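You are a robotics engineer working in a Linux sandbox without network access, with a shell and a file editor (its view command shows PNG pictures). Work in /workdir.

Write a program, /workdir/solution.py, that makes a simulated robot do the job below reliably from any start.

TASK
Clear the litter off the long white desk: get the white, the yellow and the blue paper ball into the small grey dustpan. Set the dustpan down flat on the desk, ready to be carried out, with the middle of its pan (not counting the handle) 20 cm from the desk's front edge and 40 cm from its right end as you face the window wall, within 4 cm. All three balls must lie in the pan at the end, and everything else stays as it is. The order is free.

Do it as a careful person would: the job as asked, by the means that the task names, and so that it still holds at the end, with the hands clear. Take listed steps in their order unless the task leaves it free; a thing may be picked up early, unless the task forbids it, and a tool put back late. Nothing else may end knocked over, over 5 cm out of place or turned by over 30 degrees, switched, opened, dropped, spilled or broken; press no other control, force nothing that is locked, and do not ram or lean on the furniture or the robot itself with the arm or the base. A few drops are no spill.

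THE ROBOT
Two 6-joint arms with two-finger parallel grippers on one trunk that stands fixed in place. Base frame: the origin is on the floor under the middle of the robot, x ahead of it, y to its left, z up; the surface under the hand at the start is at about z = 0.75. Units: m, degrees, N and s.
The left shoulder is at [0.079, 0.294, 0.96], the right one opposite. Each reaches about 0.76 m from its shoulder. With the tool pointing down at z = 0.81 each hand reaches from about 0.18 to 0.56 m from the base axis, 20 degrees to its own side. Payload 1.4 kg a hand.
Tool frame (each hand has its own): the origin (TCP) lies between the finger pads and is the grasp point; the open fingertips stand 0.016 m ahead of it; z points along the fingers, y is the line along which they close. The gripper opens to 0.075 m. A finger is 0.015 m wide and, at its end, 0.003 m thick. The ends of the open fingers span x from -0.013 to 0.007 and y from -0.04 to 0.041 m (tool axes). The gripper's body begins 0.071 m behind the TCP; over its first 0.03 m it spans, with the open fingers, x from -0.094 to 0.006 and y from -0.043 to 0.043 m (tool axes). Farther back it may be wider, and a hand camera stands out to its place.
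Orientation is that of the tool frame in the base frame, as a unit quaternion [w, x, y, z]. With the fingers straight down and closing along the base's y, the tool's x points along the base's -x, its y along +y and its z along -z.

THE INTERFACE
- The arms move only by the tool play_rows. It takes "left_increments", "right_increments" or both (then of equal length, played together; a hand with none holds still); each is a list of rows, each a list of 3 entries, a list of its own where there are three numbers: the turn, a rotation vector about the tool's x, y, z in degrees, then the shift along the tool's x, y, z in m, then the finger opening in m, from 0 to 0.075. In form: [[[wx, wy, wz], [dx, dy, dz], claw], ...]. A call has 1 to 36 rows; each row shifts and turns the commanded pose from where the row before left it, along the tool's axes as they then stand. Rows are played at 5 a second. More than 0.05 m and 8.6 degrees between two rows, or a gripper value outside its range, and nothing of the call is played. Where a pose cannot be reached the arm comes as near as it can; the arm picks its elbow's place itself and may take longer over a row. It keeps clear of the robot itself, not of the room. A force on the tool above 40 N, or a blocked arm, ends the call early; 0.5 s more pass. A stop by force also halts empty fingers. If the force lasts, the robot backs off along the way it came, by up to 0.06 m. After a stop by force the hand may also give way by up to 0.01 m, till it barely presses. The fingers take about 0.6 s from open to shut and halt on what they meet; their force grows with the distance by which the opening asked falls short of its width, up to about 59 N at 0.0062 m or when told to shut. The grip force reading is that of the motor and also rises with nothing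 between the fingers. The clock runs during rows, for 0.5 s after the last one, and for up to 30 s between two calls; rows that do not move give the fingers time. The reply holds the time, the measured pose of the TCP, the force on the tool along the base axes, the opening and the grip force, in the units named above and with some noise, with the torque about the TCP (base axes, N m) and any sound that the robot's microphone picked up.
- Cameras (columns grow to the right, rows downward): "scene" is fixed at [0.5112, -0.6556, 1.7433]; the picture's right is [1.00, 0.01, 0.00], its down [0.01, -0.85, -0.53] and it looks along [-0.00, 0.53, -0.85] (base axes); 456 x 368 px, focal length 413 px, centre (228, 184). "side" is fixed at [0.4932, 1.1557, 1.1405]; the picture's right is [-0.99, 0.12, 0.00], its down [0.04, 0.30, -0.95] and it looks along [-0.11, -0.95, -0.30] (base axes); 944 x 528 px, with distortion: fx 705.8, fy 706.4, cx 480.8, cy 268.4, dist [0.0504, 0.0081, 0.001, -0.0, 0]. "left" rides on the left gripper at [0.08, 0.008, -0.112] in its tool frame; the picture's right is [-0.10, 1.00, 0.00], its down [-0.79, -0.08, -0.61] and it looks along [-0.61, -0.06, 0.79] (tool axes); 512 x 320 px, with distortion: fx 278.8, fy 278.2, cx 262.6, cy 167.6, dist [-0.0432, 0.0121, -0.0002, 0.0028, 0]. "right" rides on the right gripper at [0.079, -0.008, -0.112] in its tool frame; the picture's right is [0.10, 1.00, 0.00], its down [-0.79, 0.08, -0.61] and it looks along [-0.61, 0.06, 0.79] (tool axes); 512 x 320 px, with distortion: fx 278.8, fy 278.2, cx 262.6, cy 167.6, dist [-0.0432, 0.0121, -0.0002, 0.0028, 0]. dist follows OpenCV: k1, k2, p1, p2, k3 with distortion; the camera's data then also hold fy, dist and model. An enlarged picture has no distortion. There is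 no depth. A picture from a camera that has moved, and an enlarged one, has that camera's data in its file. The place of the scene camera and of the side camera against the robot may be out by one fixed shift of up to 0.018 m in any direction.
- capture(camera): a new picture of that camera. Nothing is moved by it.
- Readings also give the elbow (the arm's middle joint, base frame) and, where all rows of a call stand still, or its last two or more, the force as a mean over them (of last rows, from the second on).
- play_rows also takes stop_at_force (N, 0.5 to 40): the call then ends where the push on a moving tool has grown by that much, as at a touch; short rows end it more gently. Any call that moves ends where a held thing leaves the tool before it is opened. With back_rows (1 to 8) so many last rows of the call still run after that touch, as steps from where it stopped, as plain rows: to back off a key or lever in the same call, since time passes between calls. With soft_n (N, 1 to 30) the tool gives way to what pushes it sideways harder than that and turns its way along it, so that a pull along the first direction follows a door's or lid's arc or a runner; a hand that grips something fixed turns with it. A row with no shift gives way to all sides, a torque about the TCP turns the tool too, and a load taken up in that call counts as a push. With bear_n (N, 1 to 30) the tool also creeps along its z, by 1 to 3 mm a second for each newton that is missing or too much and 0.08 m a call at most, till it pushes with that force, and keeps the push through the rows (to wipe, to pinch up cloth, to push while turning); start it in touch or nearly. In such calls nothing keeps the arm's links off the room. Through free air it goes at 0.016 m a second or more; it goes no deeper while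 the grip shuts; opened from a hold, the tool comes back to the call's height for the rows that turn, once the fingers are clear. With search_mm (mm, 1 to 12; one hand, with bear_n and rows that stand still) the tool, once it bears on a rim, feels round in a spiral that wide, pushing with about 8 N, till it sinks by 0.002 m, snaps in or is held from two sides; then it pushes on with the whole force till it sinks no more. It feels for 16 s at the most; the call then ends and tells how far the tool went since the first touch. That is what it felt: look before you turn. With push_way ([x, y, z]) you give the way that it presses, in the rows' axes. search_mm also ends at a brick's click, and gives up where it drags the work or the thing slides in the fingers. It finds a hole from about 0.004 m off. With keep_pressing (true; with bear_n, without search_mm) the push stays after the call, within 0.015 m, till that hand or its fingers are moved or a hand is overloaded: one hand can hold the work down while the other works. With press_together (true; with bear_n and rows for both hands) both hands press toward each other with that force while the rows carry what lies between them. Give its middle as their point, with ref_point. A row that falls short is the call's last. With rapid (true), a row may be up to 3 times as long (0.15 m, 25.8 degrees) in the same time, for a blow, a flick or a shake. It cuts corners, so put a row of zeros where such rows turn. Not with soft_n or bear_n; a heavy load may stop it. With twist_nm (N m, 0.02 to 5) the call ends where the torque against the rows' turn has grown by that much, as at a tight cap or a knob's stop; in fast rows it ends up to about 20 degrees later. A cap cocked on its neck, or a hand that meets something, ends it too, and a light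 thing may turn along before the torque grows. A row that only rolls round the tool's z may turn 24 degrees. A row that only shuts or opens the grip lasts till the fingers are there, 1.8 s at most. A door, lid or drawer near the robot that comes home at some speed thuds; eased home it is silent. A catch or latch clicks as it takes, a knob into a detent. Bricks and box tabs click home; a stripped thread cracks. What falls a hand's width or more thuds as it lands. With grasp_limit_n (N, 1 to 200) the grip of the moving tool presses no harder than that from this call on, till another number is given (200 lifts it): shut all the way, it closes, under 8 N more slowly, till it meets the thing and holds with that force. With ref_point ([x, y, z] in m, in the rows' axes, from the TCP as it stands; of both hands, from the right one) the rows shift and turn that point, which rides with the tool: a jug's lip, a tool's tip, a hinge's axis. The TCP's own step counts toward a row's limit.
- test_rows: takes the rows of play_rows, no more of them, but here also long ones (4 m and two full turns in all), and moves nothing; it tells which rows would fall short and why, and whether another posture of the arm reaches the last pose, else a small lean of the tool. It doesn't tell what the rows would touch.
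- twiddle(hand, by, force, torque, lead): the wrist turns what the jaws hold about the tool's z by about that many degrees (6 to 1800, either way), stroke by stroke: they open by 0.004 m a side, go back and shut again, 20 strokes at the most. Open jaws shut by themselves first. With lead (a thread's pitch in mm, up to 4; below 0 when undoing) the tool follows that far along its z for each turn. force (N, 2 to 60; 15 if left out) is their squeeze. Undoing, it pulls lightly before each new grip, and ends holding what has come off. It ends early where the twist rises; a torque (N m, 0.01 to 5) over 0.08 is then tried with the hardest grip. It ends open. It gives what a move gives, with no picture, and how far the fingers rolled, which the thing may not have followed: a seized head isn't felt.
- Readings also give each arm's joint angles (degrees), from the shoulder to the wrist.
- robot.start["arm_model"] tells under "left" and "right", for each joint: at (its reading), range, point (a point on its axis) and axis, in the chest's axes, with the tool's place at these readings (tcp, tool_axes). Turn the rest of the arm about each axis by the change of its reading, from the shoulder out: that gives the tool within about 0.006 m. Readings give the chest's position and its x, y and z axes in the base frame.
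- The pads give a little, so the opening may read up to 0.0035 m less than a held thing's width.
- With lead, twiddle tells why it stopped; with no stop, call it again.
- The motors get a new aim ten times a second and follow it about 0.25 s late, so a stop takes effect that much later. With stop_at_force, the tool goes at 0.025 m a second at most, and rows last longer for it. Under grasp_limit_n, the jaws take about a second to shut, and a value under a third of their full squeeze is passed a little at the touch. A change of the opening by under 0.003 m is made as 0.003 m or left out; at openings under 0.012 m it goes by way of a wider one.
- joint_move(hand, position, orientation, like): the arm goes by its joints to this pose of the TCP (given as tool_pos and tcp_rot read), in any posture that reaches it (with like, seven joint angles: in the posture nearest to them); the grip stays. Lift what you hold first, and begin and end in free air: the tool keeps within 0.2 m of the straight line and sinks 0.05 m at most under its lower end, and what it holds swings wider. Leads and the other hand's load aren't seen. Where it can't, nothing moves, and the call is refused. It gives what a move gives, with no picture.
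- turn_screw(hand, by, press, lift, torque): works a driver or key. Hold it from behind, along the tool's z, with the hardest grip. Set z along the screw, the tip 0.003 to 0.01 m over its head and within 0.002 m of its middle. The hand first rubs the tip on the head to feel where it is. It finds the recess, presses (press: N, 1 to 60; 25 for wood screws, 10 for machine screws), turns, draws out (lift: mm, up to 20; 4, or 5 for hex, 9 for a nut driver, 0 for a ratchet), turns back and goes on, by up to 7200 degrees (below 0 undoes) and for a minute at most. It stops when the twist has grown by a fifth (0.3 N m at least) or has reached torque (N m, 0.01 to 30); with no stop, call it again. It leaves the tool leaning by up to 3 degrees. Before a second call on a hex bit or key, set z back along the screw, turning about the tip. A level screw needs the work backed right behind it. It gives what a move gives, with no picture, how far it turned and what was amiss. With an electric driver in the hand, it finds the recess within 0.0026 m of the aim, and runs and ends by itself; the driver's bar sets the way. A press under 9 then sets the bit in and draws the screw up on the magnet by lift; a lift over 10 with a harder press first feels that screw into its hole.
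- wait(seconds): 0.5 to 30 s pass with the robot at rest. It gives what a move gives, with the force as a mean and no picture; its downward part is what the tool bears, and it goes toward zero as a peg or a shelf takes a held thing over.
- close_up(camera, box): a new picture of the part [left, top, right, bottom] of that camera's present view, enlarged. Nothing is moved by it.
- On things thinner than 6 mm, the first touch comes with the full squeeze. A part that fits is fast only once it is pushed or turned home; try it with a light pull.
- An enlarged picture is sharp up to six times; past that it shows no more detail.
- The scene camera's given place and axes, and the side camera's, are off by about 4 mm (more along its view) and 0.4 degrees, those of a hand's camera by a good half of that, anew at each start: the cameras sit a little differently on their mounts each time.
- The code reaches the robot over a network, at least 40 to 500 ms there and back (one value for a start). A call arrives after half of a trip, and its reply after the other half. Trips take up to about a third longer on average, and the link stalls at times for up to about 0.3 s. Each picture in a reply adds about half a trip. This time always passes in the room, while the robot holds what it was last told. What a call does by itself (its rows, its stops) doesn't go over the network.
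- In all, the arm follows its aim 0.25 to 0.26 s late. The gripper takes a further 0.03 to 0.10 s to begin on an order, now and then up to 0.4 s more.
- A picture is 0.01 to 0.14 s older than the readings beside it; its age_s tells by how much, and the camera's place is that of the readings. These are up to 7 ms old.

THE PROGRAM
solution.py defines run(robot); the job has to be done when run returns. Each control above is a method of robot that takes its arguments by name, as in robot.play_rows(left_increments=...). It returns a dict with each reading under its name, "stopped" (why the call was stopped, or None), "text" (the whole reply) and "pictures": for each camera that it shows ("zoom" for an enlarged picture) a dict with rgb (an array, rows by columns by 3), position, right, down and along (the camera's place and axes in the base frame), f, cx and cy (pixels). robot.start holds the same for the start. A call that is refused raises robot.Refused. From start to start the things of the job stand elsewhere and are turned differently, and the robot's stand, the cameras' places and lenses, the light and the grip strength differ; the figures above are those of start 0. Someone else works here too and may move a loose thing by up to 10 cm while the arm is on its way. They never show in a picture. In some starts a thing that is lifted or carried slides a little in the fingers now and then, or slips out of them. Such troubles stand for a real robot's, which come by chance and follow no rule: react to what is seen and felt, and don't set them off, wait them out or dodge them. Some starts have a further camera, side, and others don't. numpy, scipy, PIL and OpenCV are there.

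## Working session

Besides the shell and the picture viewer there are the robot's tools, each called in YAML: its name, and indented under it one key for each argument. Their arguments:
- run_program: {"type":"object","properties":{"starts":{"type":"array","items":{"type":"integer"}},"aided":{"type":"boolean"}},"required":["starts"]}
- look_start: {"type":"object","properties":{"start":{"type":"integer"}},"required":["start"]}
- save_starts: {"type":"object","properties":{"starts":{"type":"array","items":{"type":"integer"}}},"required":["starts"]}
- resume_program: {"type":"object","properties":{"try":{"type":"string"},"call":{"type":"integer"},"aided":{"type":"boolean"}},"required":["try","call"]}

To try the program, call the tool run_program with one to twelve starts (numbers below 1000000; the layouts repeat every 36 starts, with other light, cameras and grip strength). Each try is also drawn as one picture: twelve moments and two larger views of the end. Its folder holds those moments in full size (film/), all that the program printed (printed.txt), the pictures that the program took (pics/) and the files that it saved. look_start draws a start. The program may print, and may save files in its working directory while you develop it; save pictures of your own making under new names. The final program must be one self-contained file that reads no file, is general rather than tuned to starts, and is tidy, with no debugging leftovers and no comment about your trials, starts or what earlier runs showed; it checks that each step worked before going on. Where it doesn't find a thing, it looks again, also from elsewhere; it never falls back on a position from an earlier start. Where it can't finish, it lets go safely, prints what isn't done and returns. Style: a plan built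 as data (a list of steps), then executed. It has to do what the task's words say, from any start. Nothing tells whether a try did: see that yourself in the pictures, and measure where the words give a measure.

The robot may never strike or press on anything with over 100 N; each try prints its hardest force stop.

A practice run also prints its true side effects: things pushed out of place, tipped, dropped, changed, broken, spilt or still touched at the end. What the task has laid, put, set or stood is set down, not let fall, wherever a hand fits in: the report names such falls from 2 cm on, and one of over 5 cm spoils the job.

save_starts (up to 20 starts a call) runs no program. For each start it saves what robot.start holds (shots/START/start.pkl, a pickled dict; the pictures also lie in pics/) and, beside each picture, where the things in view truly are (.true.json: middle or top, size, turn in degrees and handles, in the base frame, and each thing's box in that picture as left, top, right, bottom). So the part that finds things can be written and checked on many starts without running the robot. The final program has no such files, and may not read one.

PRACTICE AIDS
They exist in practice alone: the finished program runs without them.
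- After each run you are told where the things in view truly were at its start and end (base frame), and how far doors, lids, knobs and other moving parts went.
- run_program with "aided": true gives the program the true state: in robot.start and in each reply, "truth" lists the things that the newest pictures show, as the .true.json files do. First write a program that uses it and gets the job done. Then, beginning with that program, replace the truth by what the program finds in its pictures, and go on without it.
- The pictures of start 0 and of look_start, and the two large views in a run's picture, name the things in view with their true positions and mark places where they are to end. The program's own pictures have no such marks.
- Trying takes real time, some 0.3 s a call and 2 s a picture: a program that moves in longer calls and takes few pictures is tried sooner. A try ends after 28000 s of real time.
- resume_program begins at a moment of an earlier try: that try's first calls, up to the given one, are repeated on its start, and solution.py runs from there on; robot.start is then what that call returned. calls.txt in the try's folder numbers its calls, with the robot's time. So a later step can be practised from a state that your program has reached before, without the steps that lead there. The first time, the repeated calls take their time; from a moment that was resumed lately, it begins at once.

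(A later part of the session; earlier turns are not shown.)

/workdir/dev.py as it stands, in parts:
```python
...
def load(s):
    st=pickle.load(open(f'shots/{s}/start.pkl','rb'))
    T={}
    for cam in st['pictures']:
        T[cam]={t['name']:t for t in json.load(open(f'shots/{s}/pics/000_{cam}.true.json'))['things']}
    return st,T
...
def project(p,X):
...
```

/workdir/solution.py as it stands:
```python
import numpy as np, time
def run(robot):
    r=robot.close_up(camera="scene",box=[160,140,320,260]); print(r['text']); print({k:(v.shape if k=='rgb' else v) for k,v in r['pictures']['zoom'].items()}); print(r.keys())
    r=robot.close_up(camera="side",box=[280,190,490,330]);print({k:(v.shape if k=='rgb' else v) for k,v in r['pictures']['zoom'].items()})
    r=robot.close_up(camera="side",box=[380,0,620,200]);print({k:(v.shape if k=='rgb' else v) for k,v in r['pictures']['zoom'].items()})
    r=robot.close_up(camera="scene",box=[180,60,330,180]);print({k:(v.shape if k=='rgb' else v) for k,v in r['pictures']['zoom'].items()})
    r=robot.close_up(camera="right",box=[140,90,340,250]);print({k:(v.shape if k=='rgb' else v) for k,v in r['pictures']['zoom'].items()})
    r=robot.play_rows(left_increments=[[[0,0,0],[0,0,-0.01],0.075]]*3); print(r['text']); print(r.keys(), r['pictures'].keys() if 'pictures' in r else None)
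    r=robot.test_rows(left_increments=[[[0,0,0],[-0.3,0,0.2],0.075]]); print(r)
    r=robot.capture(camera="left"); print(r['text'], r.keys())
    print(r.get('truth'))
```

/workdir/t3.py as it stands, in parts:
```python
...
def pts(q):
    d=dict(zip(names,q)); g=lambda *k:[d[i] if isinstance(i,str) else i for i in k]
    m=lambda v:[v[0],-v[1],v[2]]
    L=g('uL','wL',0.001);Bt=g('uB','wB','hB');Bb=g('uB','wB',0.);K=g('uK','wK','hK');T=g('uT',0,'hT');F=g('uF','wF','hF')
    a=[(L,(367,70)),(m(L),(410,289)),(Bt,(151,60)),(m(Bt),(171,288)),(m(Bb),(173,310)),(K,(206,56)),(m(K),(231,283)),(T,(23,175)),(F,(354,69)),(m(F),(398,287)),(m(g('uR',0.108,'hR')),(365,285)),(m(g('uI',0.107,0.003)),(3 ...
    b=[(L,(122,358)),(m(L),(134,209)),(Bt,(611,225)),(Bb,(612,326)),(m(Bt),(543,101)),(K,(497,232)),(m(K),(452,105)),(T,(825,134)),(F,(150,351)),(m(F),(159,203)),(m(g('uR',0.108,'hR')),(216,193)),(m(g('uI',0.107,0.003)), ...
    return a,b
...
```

```bash
cd /workdir; cat >> t3.py <<'E'
from scipy.spatial.transform import Rotation as Ro
def res2(x):
    a,b=pts(x[:16]);r=[]
    R=Ro.from_euler('z',x[22],degrees=True).as_matrix()
    wb=x[29]
    for p,l,s,w,balls in((A,a,x[16:19],x[23:26],[([.611,.077,.766],(307,24))]),(B,b,x[19:22],x[26:29],[([.611,.077,.766],(247,357)),([.628,.182,.766],(180,448)),([.48,.173,.766],(560,425))])):
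        p=dict(p);Q=Ro.from_rotvec(np.radians(w))
        for k in('right','down','along'):p[k]=Q.apply(p[k])
        p['position']=p['position']+s
        for P,uv in l: r+=list(project(p,o+R@np.array(P))[0]-uv)
        for P,uv in balls: r+=list(project(p,np.array(P))[0]-uv)
    return np.r_[r,x[16:22]*100,x[23:29]*3,(x[22]-6)*3]
s=least_squares(res2,x0+[0]*6+[6]+[0]*7);print({k:float(v) for k,v in zip(names,s.x[:16].round(4))},s.x[16:]);print(s.fun[:56].reshape(-1,2).round(1).T)
E
python3 t3.py | tail -6
```

```text
body L [-0.0957  0.     -0.0872]
motor5 low L [-0.1353  0.     -0.1579]
motor5 low R [-0.0748  0.     -0.153 ]
{'uL': 0.134, 'wL': 0.1189, 'uB': -0.0826, 'wB': 0.119, 'hB': 0.0474, 'uK': -0.032, 'wK': 0.1184, 'hK': 0.0475, 'uT': -0.2084, 'hT': 0.0526, 'uR': 0.0919, 'hR': 0.008, 'uF': 0.1216, 'wF': 0.1184, 'hF': 0.0027, 'uI': 0.0875} [-0.0147  0.0185 -0.0133 -0.0004 -0.0042  0.0041  5.9679 -0.9588 -0.4338  0.2363  0.8266  0.1963  0.1305 90.0428]
[[ 0.6  1.6  0.3  0.6 -0.9 -2.2 -0.8 -1.8  1.7  0.3 -0.5 -0.2  1.6  0.3  0.5 -1.6 -0.4  2.3 -0.  -1.7 -1.1  1.  -0.5  0.1  0.4 -0.  -2.3  3. ]
 [ 1.6  0.6  0.5  0.5 -0.   1.2  0.   0.8  3.   2.4 -5.9 -4.2  0.1 -1.5 -2.9  1.2 -0.5 -1.7  0.4 -0.8 -0.1 -0.4 -1.   1.4  6.6 -1.6  0.5  0.4]]
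```

```bash
cd /workdir; cat > kin.py <<'E'
import numpy as np
from scipy.spatial.transform import Rotation as Rot, Slerp
class Kin:
    def __init__(s,start,side):
        m=start['arm_model'][side]; k=[i for i in range(7) if m['range'][i][1]>m['range'][i][0]]
        s.k=k
        o=np.array(start['chest position']);
        s.at=np.radians(np.array(m['at'])[k]); s.lim=np.radians(np.array(m['range'])[k])
        s.pt=np.array(m['point'])[k]+o; s.ax=np.array(m['axis'])[k]; s.ax/=np.linalg.norm(s.ax,axis=1,keepdims=True)
        s.tcp=np.array(m['tcp'])+o; s.R=Rot.from_matrix(np.array(m['tool_axes']).T).as_matrix()
    def fk(s,q):
        R=np.eye(3);t=np.zeros(3);P=[];A=[]
        for a,p,d in zip(s.ax,s.pt,q-s.at):
            P.append(R@p+t);A.append(R@a)
            Q=Rot.from_rotvec(a*d).as_matrix(); t=t+R@(p-Q@p); R=R@Q
        return R@s.tcp+t,R@s.R,np.array(P),np.array(A)
    def ik(s,p,R,q=None,margin=0):
        q=s.at.copy() if q is None else q.copy()
        m=np.radians(margin)
        for i in range(80):
            x,Q,P,A=s.fk(q)
            e=np.r_[p-x,0.3*Rot.from_matrix(R@Q.T).as_rotvec()]
            if np.linalg.norm(e)<2e-4:break
            J=np.vstack([np.cross(A,x-P).T,0.3*A.T])
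            dq=J.T@np.linalg.solve(J@J.T+1e-4*np.eye(6),e)
            q=np.clip(q+dq*min(1,0.3/np.abs(dq).max()),s.lim[:,0]+m,s.lim[:,1]-m)
        return q,np.linalg.norm(e)
DOWN=np.diag([-1.,1,-1])
def toolR(az,tilt,roll=0):
    return (Rot.from_euler('z',az,degrees=True)*Rot.from_euler('y',-tilt,degrees=True)*Rot.from_euler('z',roll,degrees=True)).as_matrix()@DOWN
E
cat > t4.py <<'E'
from dev import *; from kin import *
st,T=load(0); K=Kin(st,'left')
print(K.fk(K.at)[:2])
for z in (0.77,0.83,0.9,1.0):
  for roll in (0,45,90):
    out=[]
    for t in (0,10,20,30,40,45,50,55,60):
        best=0;lo=None;qq=None
        q=None
        for r in np.arange(0.2,0.85,0.005):
            q1,e=K.ik(np.array([0.06+r,0.3,z]),toolR(0,t,roll),q)
            if e<1e-3:
                q=q1
                if np.degrees(q[2])<165: best=r; qq=q
                if lo is None: lo=r
        out.append(f"{t}:{lo:.2f}-{best:.3f}")
    print(z,roll,*out,np.degrees(qq).round())
E
python3 t4.py
```

```text
(array([0.3469, 0.1861, 0.9701]), array([[-1.    ,  0.0011, -0.0016],
       [ 0.0011,  1.    , -0.0059],
       [ 0.0016, -0.0059, -1.    ]]))
0.77 0 0:0.20-0.490 10:0.20-0.530 20:0.20-0.575 30:0.20-0.615 40:0.23-0.655 45:0.25-0.675 50:0.27-0.690 55:0.28-0.705 60:0.30-0.720 [-0. 89. 22.  8. 90. -0.]
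0.77 45 0:0.20-0.500 10:0.20-0.545 20:0.20-0.585 30:0.20-0.625 40:0.23-0.665 45:0.25-0.680 50:0.27-0.700 55:0.28-0.710 60:0.32-0.725 [-3. 91. 22.  7. 87. 44.]
0.77 90 0:0.20-0.530 10:0.20-0.575 20:0.20-0.615 30:0.22-0.655 40:0.26-0.690 45:0.27-0.705 50:0.28-0.715 55:0.32-0.725 60:0.36-0.735 [-4. 92. 26.  2. 86. 88.]
0.83 0 0:0.20-0.480 10:0.20-0.520 20:0.20-0.565 30:0.20-0.605 40:0.20-0.650 45:0.21-0.670 50:0.24-0.685 55:0.27-0.705 60:0.29-0.720 [-0. 82. 23. 15. 90. -0.]
0.83 45 0:0.20-0.490 10:0.20-0.535 20:0.20-0.575 30:0.20-0.620 40:0.20-0.660 45:0.22-0.680 50:0.25-0.695 55:0.28-0.710 60:0.30-0.725 [-3. 82. 25. 12. 87. 44.]
0.83 90 0:0.20-0.520 10:0.20-0.565 20:0.20-0.605 30:0.20-0.645 40:0.23-0.685 45:0.26-0.700 50:0.28-0.715 55:0.30-0.730 60:0.31-0.740 [-4. 85. 25.  9. 86. 88.]
0.9 0 0:0.20-0.450 10:0.20-0.500 20:0.20-0.545 30:0.20-0.590 40:0.20-0.635 45:0.20-0.655 50:0.20-0.675 55:0.20-0.695 60:0.20-0.710 [-0. 73. 26. 21. 90. -0.]
0.9 45 0:0.20-0.465 10:0.20-0.510 20:0.20-0.555 30:0.20-0.600 40:0.20-0.645 45:0.20-0.665 50:0.20-0.685 55:0.20-0.705 60:0.20-0.720 [-3. 78. 19. 23. 87. 43.]
0.9 90 0:0.20-0.495 10:0.20-0.545 20:0.20-0.590 30:0.20-0.630 40:0.20-0.675 45:0.20-0.690 50:0.20-0.710 55:0.24-0.725 60:0.28-0.740 [-4. 83. 14. 23. 86. 88.]
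1.0 0 0:0.20-0.355 10:0.20-0.435 20:0.20-0.490 30:0.20-0.540 40:0.20-0.590 45:0.20-0.615 50:0.20-0.640 55:0.20-0.660 60:0.20-0.680 [-0. 62. 25. 33. 90. -0.]
1.0 45 0:0.20-0.365 10:0.20-0.445 20:0.20-0.505 30:0.20-0.555 40:0.20-0.605 45:0.20-0.625 50:0.20-0.650 55:0.20-0.670 60:0.20-0.690 [-3. 63. 25. 32. 87. 43.]
1.0 90 0:0.20-0.395 10:0.20-0.480 20:0.20-0.540 30:0.20-0.590 40:0.20-0.635 45:0.20-0.660 50:0.20-0.680 55:0.20-0.700 60:0.20-0.715 [-4. 67. 24. 29. 86. 88.]
```

```bash
cd /workdir; cat > exp1.py <<'E'
import pickle
def pose(r,side):
    w,x,y,z=r[side+'_tcp_rot']; return np.array(r[side+'_tool_pos']),Rot.from_quat([x,y,z,w]).as_matrix()
def rows_to(p0,R0,p1,R1,grip,step=0.03,turn=6):
    w=Rot.from_matrix(R0.T@R1).as_rotvec(degrees=True)
    n=int(max(1,np.ceil(np.linalg.norm(p1-p0)/step),np.ceil(np.linalg.norm(w)/turn)))
    rows=[];R=R0
    for i in range(n):
        rows.append([list(w/n),list(R.T@(p1-p0)/n),grip]); R=R@Rot.from_rotvec(w/n,degrees=True).as_matrix()
    return rows
def run(robot):
    np.set_printoptions(precision=4,suppress=True)
    r=robot.start; p,R=pose(r,'left'); log=[]
    T={t['name']:t for t in r['truth']}
    def rep(tag,r):
        q,Q=pose(r,'left'); print(tag,'t',r['clock'],'err mm',((q-p)*1000).round(1),'deg',Rot.from_matrix(Q@R.T).as_rotvec(degrees=True).round(2),'F',r['left_contact_force'],r['left_joint angles'],r['stopped'])
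    def go(p1,R1,**k):
        nonlocal p,R
        rows=rows_to(p,R,np.array(p1),R1,0.075,**k); p,R=np.array(p1),R1
        r=robot.play_rows(left_increments=rows); rep('go %s'%p,r); return r
    def still(n=1):
        r=robot.play_rows(left_increments=[[[0,0,0],[0,0,0],0.075]]*n); rep('   still',r); return r
    go([0.45,0.2,0.95],toolR(-15,20)); still(); still(); still()
    for i in range(4): go(p+[0,0,-0.002],R)
    for i in range(4): go(p+[0,0.002,0],R)
    for name,tilt in(('white paper ball',15),('blue paper ball',35),('yellow paper ball',45)):
        b=np.array(T[name]['centre']); az=np.degrees(np.arctan2(b[1]-0.3,b[0]-0.06))
        for h in (0.14,0.09,0.05,0.012):
            go(b+[0,0,h],toolR(az,tilt)); r=still(2)
            c=robot.capture(camera='left'); log.append((name,h,p,R,{k:v for k,v in r.items()},c['pictures']['left']))
        robot.close_up(camera='side',box=[230,130,560,350])
        robot.close_up(camera='scene',box=[150,50,330,190])
        go(b+[0,0,0.14],toolR(az,tilt))
    go([0.7,0.05,0.9],toolR(-21,50));still();go([0.7,0.05,0.82],toolR(-21,50));still()
    go([0.75,0.05,0.82],toolR(-21,50));r=still();print(r['text'])
    go([0.6,0.1,0.86],toolR(-21,45));still()
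    pickle.dump(log,open('log.pkl','wb'))
E
cat kin.py exp1.py > solution.py
```

```text
(no output)
```

run_program:
  starts: [0]
  aided: true

```text
start 0: the program ran to its end; ended at 56 s after 65 calls; force stops 0; side effects: none; picture: runs/004_start0/film.png
truly, at the start (base frame, m): white paper ball middle [0.48, 0.173, 0.766], turned 51.0 degrees; dustpan top [0.549, -0.102, 0.755], turned 6.0 degrees; yellow paper ball middle [0.611, 0.077, 0.766], turned -23.0 degrees; blue paper ball middle [0.628, 0.182, 0.766], turned 180.0 degrees; small dustpan middle [0.511, -0.106, 0.782], turned 6.0 degrees; long desk top top [0.57, 0.08, 0.75], turned -90.0 degrees; sponge middle [0.66, 0.31, 0.766]; yellow dust cloth middle [0.565, 0.465, 0.751], its own corners [[0.461, 0.554, 0.751], [0.474, 0.367, 0.751], [0.66, 0.385, 0.758], [0.649, 0.569, 0.751]], 96% lying open; spray cleaner trigger middle [0.696, 0.427, 0.975], turned to -0.0 degrees (shut 0.0, open 20.0)
truly, at the end (base frame, m): white paper ball middle [0.48, 0.173, 0.766], turned 51.0 degrees; dustpan top [0.549, -0.102, 0.755], turned 6.0 degrees; yellow paper ball middle [0.611, 0.077, 0.766], turned -23.0 degrees; blue paper ball middle [0.628, 0.182, 0.766], turned 180.0 degrees; small dustpan middle [0.511, -0.106, 0.782], turned 6.0 degrees; long desk top top [0.57, 0.08, 0.75], turned -90.0 degrees; sponge middle [0.66, 0.31, 0.766]; hand brush middle [0.785, 0.02, 0.789], turned 82.0 degrees; water bottle middle [0.79, 0.28, 0.856], turned -90.0 degrees; lid middle [0.79, 0.28, 0.96], turned -90.0 degrees; desk lamp middle [0.88, 0.07, 0.948], turned 180.0 degrees; spray cleaner middle [0.73, 0.415, 0.885], turned -20.0 degrees; spray cleaner trigger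 middle [0.696, 0.427, 0.975], turned to -0.0 degrees (shut 0.0, open 20.0); yellow dust cloth middle [0.565, 0.465, 0.751], its own corners [[0.461, 0.554, 0.751], [0.474, 0.367, 0.751], [0.66, 0.385, 0.758], [0.649, 0.569, 0.751]], 96% lying open; tumbler middle [0.85, 0.36, 0.796], turned -90.0 degrees
truly, parts that move: spray cleaner trigger turns from 0 (shut) to 20 (open) degrees: -0 at the start, -0 to -0 on the way, -0 at the end
ll t 42.2 err mm [ 2.1 -0.2  8.9] deg [-0.41 -0.73  0.08] F [0.8, -0.2, 1.5] [22.0, 50.8, 0.0, 77.0, 6.4, 90.0, 0.1] None
go [0.611 0.077 0.778] t 43.5 err mm [ 3.  -0.3  8.3] deg [-0.28 -0.61  0.13] F [0.6, -0.4, 3.2] [21.9, 55.2, 0.0, 78.1, 1.0, 90.0, 0.1] None
   still t 44.5 err mm [ 2.8 -0.8  8.4] deg [-0.26 -0.5   0.12] F [-1.2, 0.0, 1.9] [22.0, 55.2, 0.0, 78.2, 1.0, 90.0, 0.1] None
go [0.611 0.077 0.906] t 46.9 err mm [ -3.    0.9 -12.8] deg [0.32 0.9  0.  ] F [-4.3, 1.4, -3.1] [22.1, 45.6, 0.0, 69.2, 21.3, 90.0, 0.1] None
go [0.7  0.05 0.9 ] t 48.5 err mm [-13.5   1.4   8. ] deg [-0.19 -0.07 -0.45] F [-1.1, -0.1, -0.6] [21.7, 73.3, 0.0, 16.6, 39.9, 90.1, 0.2] None
   still t 49.3 err mm [-13.6   1.7   5.8] deg [-0.04  0.16 -0.4 ] F [0.4, -0.5, 0.1] [21.7, 73.7, 0.0, 16.2, 40.2, 90.2, 0.2] None
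go [0.7  0.05 0.82] t 50.6 err mm [-10.7   1.1  15.7] deg [-0.42 -0.81 -0.25] F [-5.9, 2.7, 2.6] [21.6, 69.7, 0.0, 41.0, 18.4, 90.2, 0.2] None
   still t 51.5 err mm [-10.8   1.1  15.6] deg [-0.42 -0.81 -0.25] F [-0.4, 0.0, 2.2] [21.6, 69.7, 0.0, 41.0, 18.4, 90.2, 0.3] None
go [0.75 0.05 0.82] t 52.3 err mm [-47.1   3.1   6. ] deg [-0.06 -0.04  0.12] F [-4.3, 0.9, 2.1] [21.0, 81.8, 0.0, 18.1, 30.1, 90.1, 0.1] None
   still t 53.2 err mm [-46.1   3.    8.6] deg [-0.11 -0.3   0.12] F [-0.4, 0.1, 1.1] [21.0, 81.8, 0.0, 17.9, 30.0, 90.1, 0.1] None
clock: 53.2
left_tool_pos: [0.7039, 0.053, 0.8286]
left_tcp_rot: [0.418, 0.164, 0.89, -0.077]
left_contact_force: [-0.4, 0.1, 1.1]
left_mean force: [0.11, -0.14, 0.92]
left_wrist_torque: [0.02, 0.02, 0.06]
left_grip_width: 0.0749
left_finger_force: 0.1
left_joint angles: [21.0, 81.8, 0.0, 17.9, 30.0, 90.1, 0.1]
left_elbow: [0.3231, 0.1991, 0.9981]
right_tool_pos: [0.2507, -0.1041, 1.0264]
right_tcp_rot: [-0.005, 0.0, 1.0, -0.003]
right_contact_force: [-0.1, 0.1, 0.0]
right_mean force: [0.25, -0.1, -0.11]
right_wrist_torque: [0.0, 0.03, 0.03]
right_grip_width: 0.0749
right_finger_force: 0.1
right_joint angles: [39.7, 8.8, 0.0, 84.7, 87.2, 89.8, 39.7]
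right_elbow: [0.106, -0.2609, 1.2209]
left joints allow a turn about the tool's z of: [120.0, -120.0]
chest position: [-0.0, -0.0001, 0.96]
chest axes: [[1.0, 0.0, 0.0], [0.0, 1.0, 0.0], [0.0, 0.0, 1.0]]
go [0.6  0.1  0.86] t 55.1 err mm [-46.7   5.9  -3.4] deg [ 0.67  1.14 -0.27] F [7.6, -2.8, -0.1] [21.6, 35.1, 0.0, 96.0, 5.2, 90.3, 0.1] None
   still t 56.0 err mm [-46.8   6.   -3.6] deg [ 0.67  1.14 -0.27] F [4.8, -1.7, -0.9] [21.5, 35.1, 0.0, 96.0, 5.2, 90.3, 0.1] None
```

```bash
cd /workdir; cut -c1-170 runs/004_start0/printed.txt | head -42; ls runs/004_start0 runs/004_start0/pics | grep -v json | tr '\n' ' '
cat > grid.py <<'E'
import sys,cv2,numpy as np,os
out=sys.argv[1];cols=int(sys.argv[2]);sc=float(sys.argv[3]);ims=[]
for f in sys.argv[4:]:
    im=cv2.imread(f); im=cv2.resize(im,None,fx=sc,fy=sc,interpolation=cv2.INTER_AREA)
    cv2.putText(im,f.replace('runs/','').replace('/pics/',' ').replace('.png','')[-26:],(3,12),0,0.4,(0,0,255),1); ims.append(im)
H=max(i.shape[0] for i in ims);W=max(i.shape[1] for i in ims)
ims=[cv2.copyMakeBorder(i,0,H-i.shape[0],0,W-i.shape[1],0) for i in ims]
while len(ims)%cols: ims.append(ims[0]*0)
cv2.imwrite(out,np.vstack([np.hstack(ims[i:i+cols]) for i in range(0,len(ims),cols)]))
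E
python3 grid.py /tmp/a.png 4 0.8 $(ls runs/004_start0/pics/*left.png | tail -12)
```

```text
go [0.45 0.2  0.95] t 1.6 err mm [ 0.5 -1.4  4.4] deg [-0.12 -0.68 -0.06] F [3.6, -1.2, 2.0] [14.6, 19.5, 0.0, 87.5, 52.3, 89.9, -0.5] None
   still t 2.5 err mm [ 0.5 -1.2  4.2] deg [-0.14 -0.67  0.05] F [0.4, -0.4, 2.3] [14.5, 19.5, 0.0, 87.5, 52.4, 89.9, -0.4] None
   still t 3.4 err mm [ 0.5 -1.2  4.2] deg [-0.14 -0.67  0.05] F [0.8, -0.1, 1.1] [14.5, 19.5, 0.0, 87.5, 52.4, 89.9, -0.4] None
   still t 4.2 err mm [ 0.4 -1.2  4.1] deg [-0.01 -0.58  0.07] F [0.7, 0.4, 2.6] [14.5, 19.5, 0.0, 87.5, 52.4, 89.9, -0.4] None
go [0.45  0.2   0.948] t 5.1 err mm [ 0.2 -0.8  4.1] deg [-0.11 -0.43  0.06] F [0.2, -0.4, 2.0] [14.4, 19.5, 0.0, 88.0, 52.0, 89.8, -0.4] None
go [0.45  0.2   0.946] t 6.0 err mm [ 0.2 -0.6  5. ] deg [-0.12 -0.54  0.06] F [0.2, -0.5, 2.4] [14.4, 19.5, 0.0, 88.3, 51.6, 89.8, -0.4] None
go [0.45  0.2   0.944] t 6.8 err mm [ 0.6 -0.8  5. ] deg [-0.14 -0.67  0.05] F [1.3, 0.4, 1.9] [14.5, 19.5, 0.0, 88.7, 51.1, 89.8, -0.4] None
go [0.45  0.2   0.942] t 7.7 err mm [-0.4 -0.6  4.3] deg [-0.14 -0.54  0.17] F [0.0, -0.3, 1.8] [14.5, 19.5, 0.0, 89.3, 50.7, 89.8, -0.4] None
go [0.45  0.202 0.942] t 8.5 err mm [-0.1 -1.7  4.2] deg [-0.14 -0.54  0.17] F [0.1, -0.9, 1.7] [14.3, 19.5, 0.0, 89.3, 50.7, 89.8, -0.5] None
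go [0.45  0.204 0.942] t 9.4 err mm [ 0.3 -1.6  3.9] deg [-0.03 -0.55  0.19] F [-0.1, -1.1, 1.2] [14.0, 19.5, 0.0, 89.4, 50.7, 89.8, -0.8] None
go [0.45  0.206 0.942] t 10.3 err mm [-0.8 -1.3  2.1] deg [ 0.02 -0.22  0.18] F [1.1, -0.2, 1.6] [13.7, 19.5, 0.0, 89.8, 50.5, 89.7, -1.1] None
go [0.45  0.208 0.942] t 11.3 err mm [-0.3 -1.   2.1] deg [ 0.04 -0.22  0.07] F [1.2, -0.7, 1.5] [13.4, 19.5, 0.0, 89.8, 50.5, 89.6, -1.3] None
go [0.48  0.173 0.906] t 12.4 err mm [-1.5  0.8  1.8] deg [-0.09 -0.67  0.01] F [-6.0, 3.0, -2.1] [16.8, 33.0, 0.0, 77.6, 53.7, 90.1, 0.0] None
   still t 13.5 err mm [-1.3  0.5  1.8] deg [-0.09 -0.67  0.01] F [-5.7, 2.8, -1.4] [16.8, 33.1, 0.0, 77.5, 53.7, 90.1, 0.0] None
go [0.48  0.173 0.856] t 14.8 err mm [ 1.2 -0.5  6.2] deg [-0.16 -1.12  0.01] F [1.7, 0.0, 1.6] [16.9, 35.5, 0.0, 84.2, 44.2, 90.1, 0.0] None
   still t 15.8 err mm [ 1.2 -0.2  6.2] deg [-0.16 -1.12  0.01] F [1.0, -0.6, 1.4] [16.8, 35.5, 0.0, 84.2, 44.2, 90.1, 0.0] None
go [0.48  0.173 0.816] t 17.1 err mm [ 1.4 -0.3  7. ] deg [-0.25 -0.99 -0.  ] F [0.1, 0.6, 2.1] [16.8, 38.7, 0.0, 88.5, 36.9, 90.1, 0.0] None
   still t 18.2 err mm [ 1.4 -0.3  7. ] deg [-0.25 -0.99 -0.  ] F [0.3, -0.2, 2.0] [16.8, 38.7, 0.0, 88.5, 36.9, 90.1, 0.0] None
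go [0.48  0.173 0.778] t 19.4 err mm [2.8 0.3 6.1] deg [-0.15 -1.01  0.12] F [3.3, -0.6, 0.9] [16.7, 42.8, 0.0, 91.1, 30.1, 90.1, 0.0] None
   still t 20.5 err mm [ 2.5 -0.2  6.1] deg [-0.14 -1.01  0.01] F [-0.1, -0.1, 0.5] [16.8, 42.8, 0.0, 91.1, 30.1, 90.1, 0.0] None
go [0.48  0.173 0.906] t 22.9 err mm [-2.6  1.5 -8. ] deg [0.26 0.91 0.02] F [-1.2, -0.2, -2.8] [16.8, 34.8, 0.0, 76.9, 54.3, 90.0, 0.0] None
go [0.628 0.182 0.906] t 24.5 err mm [-2.2 -1.8  3.8] deg [ 0.15  0.12 -0.14] F [-13.9, 2.4, -2.8] [12.0, 50.8, 0.0, 51.7, 42.5, 90.2, 0.0] None
   still t 25.6 err mm [-2.  -1.6  4.1] deg [ 0.13 -0.02 -0.15] F [-6.8, 1.8, -2.0] [12.0, 50.8, 0.0, 51.7, 42.5, 90.2, 0.0] None
go [0.628 0.182 0.856] t 26.8 err mm [ 1.3 -1.4  7.8] deg [-0.03 -0.48 -0.18] F [-0.4, -0.9, 2.7] [11.9, 52.1, 0.0, 60.1, 32.2, 90.2, 0.0] None
   still t 27.9 err mm [ 1.2 -1.4  7.8] deg [-0.03 -0.48 -0.18] F [1.0, -0.2, 1.8] [11.9, 52.1, 0.0, 60.1, 32.2, 90.2, 0.0] None
go [0.628 0.182 0.816] t 29.2 err mm [ 1.6 -1.8  8.4] deg [ 0.04 -0.6  -0.03] F [-1.6, 0.0, 2.6] [11.9, 54.6, 0.0, 64.7, 25.1, 90.2, 0.0] None
   still t 30.2 err mm [ 1.5 -1.8  8.5] deg [-0.07 -0.59 -0.06] F [-0.4, 0.0, 1.3] [11.9, 54.6, 0.0, 64.7, 25.1, 90.2, 0.0] None
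go [0.628 0.182 0.778] t 31.6 err mm [ 1.9 -2.4  8.4] deg [ 0.05 -0.49 -0.03] F [-6.6, 1.9, 1.1] [12.0, 58.1, 0.0, 67.1, 19.3, 90.2, 0.0] None
   still t 32.7 err mm [ 2.  -1.6  8.1] deg [-0.03 -0.48 -0.18] F [-0.9, 0.0, 1.8] [11.9, 58.1, 0.0, 67.1, 19.3, 90.2, 0.0] None
go [0.628 0.182 0.906] t 35.0 err mm [ -1.8   0.1 -12.6] deg [0.34 1.3  0.  ] F [-2.5, 1.1, -3.4] [11.8, 52.5, 0.0, 51.9, 41.9, 90.1, 0.0] None
go [0.611 0.077 0.906] t 36.5 err mm [-0.2  1.  -9.1] deg [0.36 0.79 0.16] F [1.3, -0.5, -0.2] [22.0, 46.0, 0.0, 67.7, 22.2, 90.1, 0.1] None
   still t 37.6 err mm [-0.3  0.1 -9. ] deg [0.36 0.79 0.16] F [5.5, -1.6, -1.2] [22.0, 45.9, 0.0, 67.7, 22.2, 90.0, 0.1] None
go [0.611 0.077 0.856] t 38.8 err mm [ 3.1 -0.6 12.3] deg [-0.55 -1.18  0.19] F [4.7, -2.3, 2.2] [22.0, 47.0, 0.0, 73.7, 13.0, 90.0, 0.1] None
   still t 39.9 err mm [ 2.6 -0.7 11.3] deg [-0.46 -0.99  0.07] F [0.3, -1.0, 1.9] [22.0, 47.0, 0.0, 73.8, 13.0, 90.0, 0.1] None
go [0.611 0.077 0.816] t 41.2 err mm [ 2.2 -0.3  9. ] deg [-0.41 -0.73  0.08] F [0.6, -0.3, 1.6] [22.0, 50.8, 0.0, 77.0, 6.4, 90.0, 0.1] None
   still t 42.2 err mm [ 2.1 -0.2  8.9] deg [-0.41 -0.73  0.08] F [0.8, -0.2, 1.5] [22.0, 50.8, 0.0, 77.0, 6.4, 90.0, 0.1] None
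go [0.611 0.077 0.778] t 43.5 err mm [ 3.  -0.3  8.3] deg [-0.28 -0.61  0.13] F [0.6, -0.4, 3.2] [21.9, 55.2, 0.0, 78.1, 1.0, 90.0, 0.1] None
   still t 44.5 err mm [ 2.8 -0.8  8.4] deg [-0.26 -0.5   0.12] F [-1.2, 0.0, 1.9] [22.0, 55.2, 0.0, 78.2, 1.0, 90.0, 0.1] None
go [0.611 0.077 0.906] t 46.9 err mm [ -3.    0.9 -12.8] deg [0.32 0.9  0.  ] F [-4.3, 1.4, -3.1] [22.1, 45.6, 0.0, 69.2, 21.3, 90.0, 0.1] None
go [0.7  0.05 0.9 ] t 48.5 err mm [-13.5   1.4   8. ] deg [-0.19 -0.07 -0.45] F [-1.1, -0.1, -0.6] [21.7, 73.3, 0.0, 16.6, 39.9, 90.1, 0.2] None
   still t 49.3 err mm [-13.6   1.7   5.8] deg [-0.04  0.16 -0.4 ] F [0.4, -0.5, 0.1] [21.7, 73.7, 0.0, 16.2, 40.2, 90.2, 0.2] None
go [0.7  0.05 0.82] t 50.6 err mm [-10.7   1.1  15.7] deg [-0.42 -0.81 -0.25] F [-5.9, 2.7, 2.6] [21.6, 69.7, 0.0, 41.0, 18.4, 90.2, 0.2] None
runs/004_start0: calls.txt film film.png log.pkl pics printed.txt solution.py  runs/004_start0/pics: 000_left.png 000_right.png 000_scene.png 000_side.png 017_left.png 021_left.png 024_left.png 027_left.png 028_zoom.png 030_zoom.png 034_left.png 038_left.png 041_left.png 045_left.png 046_zoom.png 047_zoom.png 051_left.png 055_left.png 058_left.png 062_left.png 063_zoom.png 064_zoom.png 
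```

View /tmp/a.png

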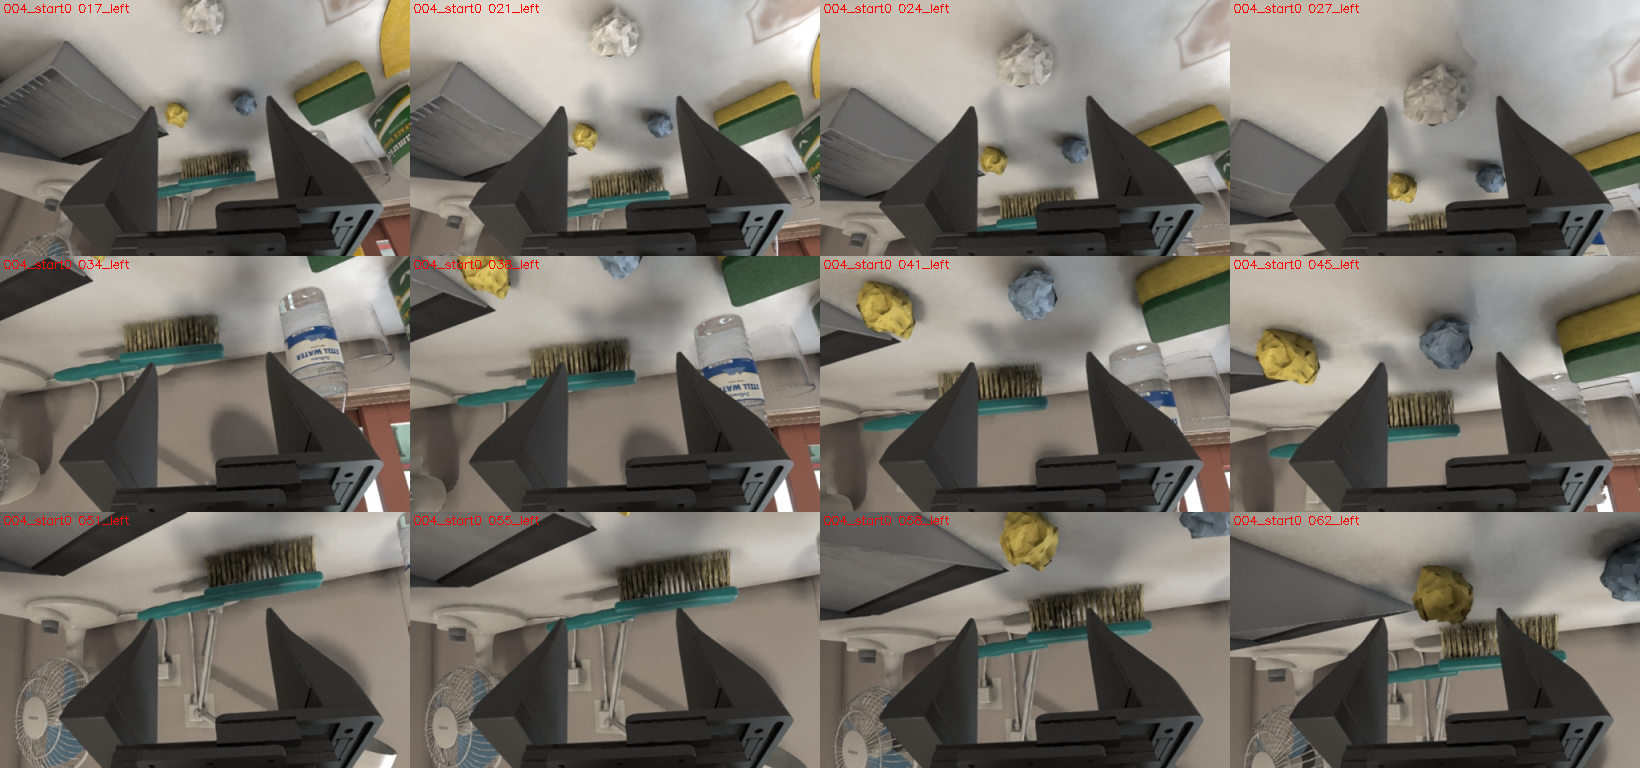

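```bash
cd /workdir; python3 grid.py /tmp/a.png 2 0.8 runs/004_start0/pics/0{28,46,63}_zoom.png runs/004_start0/pics/064_zoom.png
```

```text
(no output)
```

View /tmp/a.png

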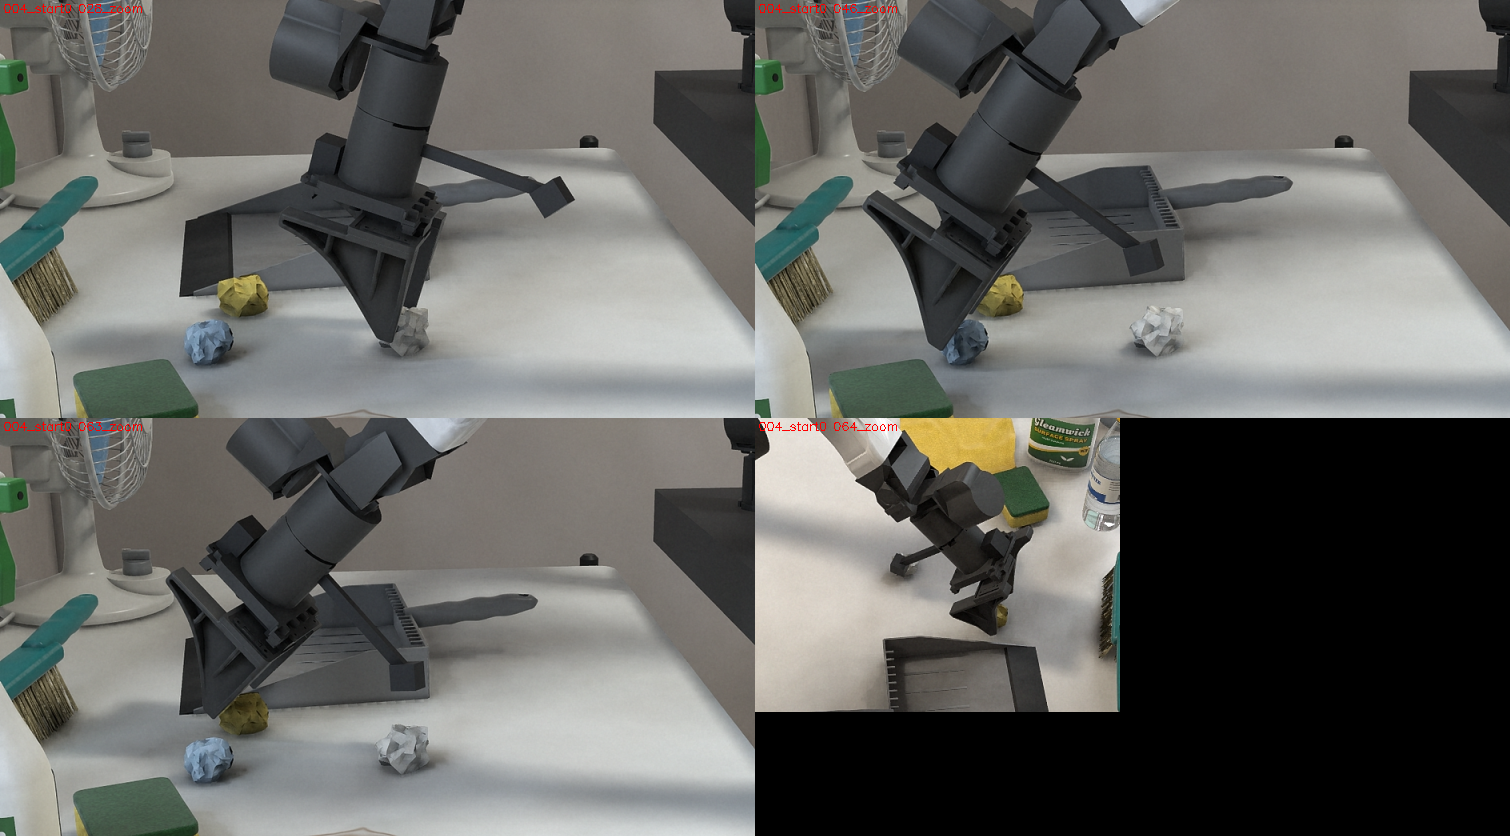

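```bash
cd /workdir; cat > exp2.py <<'E'
import pickle
DESK_Z=0.75
LOG=[]
class Arm:
    def __init__(s,robot,side):
        s.robot,s.side=robot,side; s.kin=Kin(robot.start,side); s.read(robot.start); s.aim,s.aimR=s.pos,s.rot; s.grip=0.075
        s.base=s.kin.pt[0][:2]
    def read(s,r):
        w,x,y,z=r[s.side+'_tcp_rot']; s.pos=np.array(r[s.side+'_tool_pos']); s.rot=Rot.from_quat([x,y,z,w]).as_matrix()
        s.width=r[s.side+'_grip_width']; s.last=r
    def play(s,rows,**k):
        for i in range(0,len(rows),36):
            r=s.robot.play_rows(**{s.side+'_increments':rows[i:i+36]},**k); s.read(r)
            extra={a:b for a,b in r.items() if not a.startswith(('left_','right_','chest','truth','pictures','text','clock','stopped')) and 'allow a turn' not in a}
            if r['stopped'] or extra: print('   !!',r['stopped'],extra)
            if r['stopped']: s.aim,s.aimR=s.pos,s.rot; return False
        return True
    def move(s,way,step=0.04,turn=7,**k):
        rows=[]
        for p1,R1 in way:
            p1=np.array(p1,float); w=Rot.from_matrix(s.aimR.T@R1).as_rotvec(degrees=True)
            n=int(max(1,np.ceil(np.linalg.norm(p1-s.aim)/step),np.ceil(np.linalg.norm(w)/turn)));R=s.aimR
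            for i in range(n):
                rows.append([list(w/n),list(R.T@(p1-s.aim)/n),s.grip]); R=R@Rot.from_rotvec(w/n,degrees=True).as_matrix()
            s.aim,s.aimR=p1,R1
        ok=s.play(rows,**k)
        if np.linalg.norm(s.pos-s.aim)>0.025: print('   resync',s.pos-s.aim); s.aim=s.pos
        return ok
    def settle(s,p,tol=0.002,n=3):
        for i in range(n):
            e=p-s.pos
            if np.linalg.norm(e)<tol:break
            if not s.move([(s.aim+e,s.aimR)]): break
        return (s.pos-p)*1000
    def fingers(s,g,**k):
        s.grip=g; return s.play([[[0,0,0],[0,0,0],g]]*2,**k)
    def az(s,p): return np.degrees(np.arctan2(p[1]-s.base[1],p[0]-s.base[0]))
    def pose(s,p,tilt,yaw=None):
        a=s.az(p); return np.array(p,float),toolR(a,tilt,0 if yaw is None else yaw-a)
    def tilt_for(s,pts,yaw=None,lo=10,hi=52):
        for elbow,top in ((38,min(hi,44)),(28,min(hi,48)),(18,hi)):
            for t in range(lo,top+1,2):
                ok=True
                for p in pts:
                    q,e=s.kin.ik(p,s.pose(pts[0],t,yaw)[1],margin=2)
                    ok&= e<1e-3 and np.degrees(q[2])>elbow
                if ok: return t
        return hi
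    def park(s):
        sg=1 if s.side=='left' else -1
        p=np.r_[s.base+0.28*np.array([np.cos(.9),sg*np.sin(.9)]),0.97]
        s.move([s.pose(p,15)],step=0.048,turn=8)
def snap(robot,tag,cam,box=None,arm=None):
    r=robot.close_up(camera=cam,box=box) if box else robot.capture(camera=cam)
    p=list(r['pictures'].values())[0]
    LOG.append(dict(tag=tag,cam=cam,pic=p,truth={t['name']:t for t in r['truth']},pos=arm and arm.pos,rot=arm and arm.rot,q=arm and arm.last[arm.side+'_joint angles'],width=arm and arm.width))
    return LOG[-1]['truth']
def proj(p,X):
    c=np.array([p['right'],p['down'],p['along']])@(np.array(X)-p['position']); return np.array([p['cx'],p['cy']])+p['f']*c[:2]/c[2]
def zoom_on(robot,tag,X,half):
    p=robot.start['pictures']['scene']; c=proj(p,X); h=half*p['f']/np.linalg.norm(p['position']-X)
    return snap(robot,tag,'scene',[int(max(0,c[0]-h)),int(max(0,c[1]-h*.8)),int(min(456,c[0]+h)),int(min(368,c[1]+h*.8))])
def run(robot):
    try: job(robot)
    finally: pickle.dump(LOG,open('log.pkl','wb'))
def job(robot):
    np.set_printoptions(precision=3,suppress=True)
    L,Rt=Arm(robot,'left'),Arm(robot,'right')
    L.park();Rt.park()
    T=snap(robot,'park','scene')
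    d=T['long desk top']['top']; goal=np.array([d[0]-0.17,d[1]-0.18,0.75])
    zoom_on(robot,'pan',np.array(T['dustpan']['top']),0.27)
    zoom_on(robot,'balls',np.array([d[0],d[1]+0.1,0.75]),0.3)
    pan=np.array(T['dustpan']['top']);pan[2]=0.75;yaw=T['dustpan']['yaw']; Z=lambda a:Rot.from_euler('z',a,degrees=True).as_matrix()
    g=pan+Z(yaw)@[-0.135,0,0.047]; t=Rt.tilt_for([g,g+[0,0,0.07]],yaw,lo=0); _,R=Rt.pose(g,t,yaw)
    print('pan tilt',t)
    Rt.move([(g+[0,0,0.10]-0.03*R[:,2],R)]); snap(robot,'pan_hover1','right',arm=Rt)
    Rt.move([(g+[0,0,0.05],R)]); snap(robot,'pan_hover2','right',arm=Rt)
    Rt.move([(g,R)],step=0.015); print(Rt.settle(g)); snap(robot,'pan_at','right',arm=Rt)
    Rt.fingers(0,grasp_limit_n=200); print('handle width',Rt.width,Rt.last['right_contact_force'],(Rt.pos-g)*1000)
    def pr(T): print('   pan',T.get('dustpan',{}).get('top'),{k:T.get('small dustpan',{}).get(k) for k in('yaw','tilt','foot_top_z')},Rt.pos,Rt.width)
    pr(snap(robot,'pan_grip','right',arm=Rt))
    up=np.array([0,0,0.025]); Rt.move([(g+up,R)],step=0.01);pr(snap(robot,'pan_up','right',arm=Rt))
    mid=pan+Z(yaw)@[0.017,0,0]; way=[]
    for f in np.linspace(0,1,9)[1:]:
        a=(90-yaw)*f**2; way.append((mid+(goal-mid)*f+Z(a)@(g-mid)+up,Z(a)@R))
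    Rt.move(way,step=0.02,turn=4);pr(snap(robot,'pan_there','right',arm=Rt)); snap(robot,'pan_there','side')
    Rt.move([(way[-1][0]-up,way[-1][1])],step=0.008);print(Rt.settle(way[-1][0]-up));pr(snap(robot,'pan_down','right',arm=Rt))
    Rt.fingers(0.075); Rt.move([(Rt.aim+[0,0,0.1],Rt.aimR)],step=0.025); Rt.park()
    T=snap(robot,'park2','scene');pr(T);print('goal',goal)
    names=sorted([n for n in T if 'ball' in n],key=lambda n:np.linalg.norm(T[n]['centre'][:2]-L.base))
    for n,v in zip(names,(-0.06,0,0.06)):
        T2=snap(robot,'pre','scene') if n!=names[0] else T
        T.update(T2)
        b=np.array(T[n]['centre']);g=b+[0,0,0.005]; t=L.tilt_for([g,g+[0,0,0.04]],lo=14); _,R=L.pose(g,t); print(n,'tilt',t)
        L.grip=0.064
        L.move([(g-0.11*R[:,2]+[0,0,0.06],R),(g-0.11*R[:,2],R)]);snap(robot,n+' 1','left',arm=L)
        for k,dy in ((2,0.04),(3,-0.04)):
            L.move([(g+[0,0,0.055]-0.02*R[:,2]+dy*R[:,1],R)]);snap(robot,n+' %d'%k,'left',arm=L)
        L.move([(g+[0,0,0.04],R)]);snap(robot,n+' 4','left',arm=L)
        L.move([(g,R)],step=0.012);print(L.settle(g),L.last['left_contact_force']);snap(robot,n+' 5','left',arm=L)
        L.fingers(0,grasp_limit_n=15);print('width',L.width,L.last['left_finger_force'])
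        T2=snap(robot,n+' 6','left',arm=L); print('   held',T2.get(n,{}).get('centre'),L.pos)
        pan=np.array(T['dustpan']['top']);pan[2]=g[2]+0.005;yaw=T['dustpan']['yaw']
        spot=pan+Z(yaw)@[0.03,v,0];gate=pan+Z(yaw)@[0.17,v*.5,0];up=np.array([0,0,0.04])
        t2=L.tilt_for([spot,spot+up],lo=14);_,R2=L.pose(spot,t2);print('place tilt',t2)
        L.move([(g+up,R)],step=0.015);L.move([(gate+up,R2),(spot+up,R2)],step=0.025,turn=5)
        T2=snap(robot,n+' 7','left',arm=L); print('   over',T2.get(n,{}).get('centre'),L.pos,L.width)
        L.move([(spot,R2)],step=0.012);print(L.settle(spot))
        T2=snap(robot,n+' 8','left',arm=L); print('   down',T2.get(n,{}).get('centre'),L.pos,L.width)
        L.fingers(0.055);L.move([(spot+[0,0,0.07]-0.03*R2[:,2],R2)],step=0.025);L.park()
    T=zoom_on(robot,'end',goal,0.27); pr(T)
    for n in names: print(n,T.get(n,{}).get('centre'))
E
cat kin.py exp2.py > solution.py
```

```text
(no output)
```

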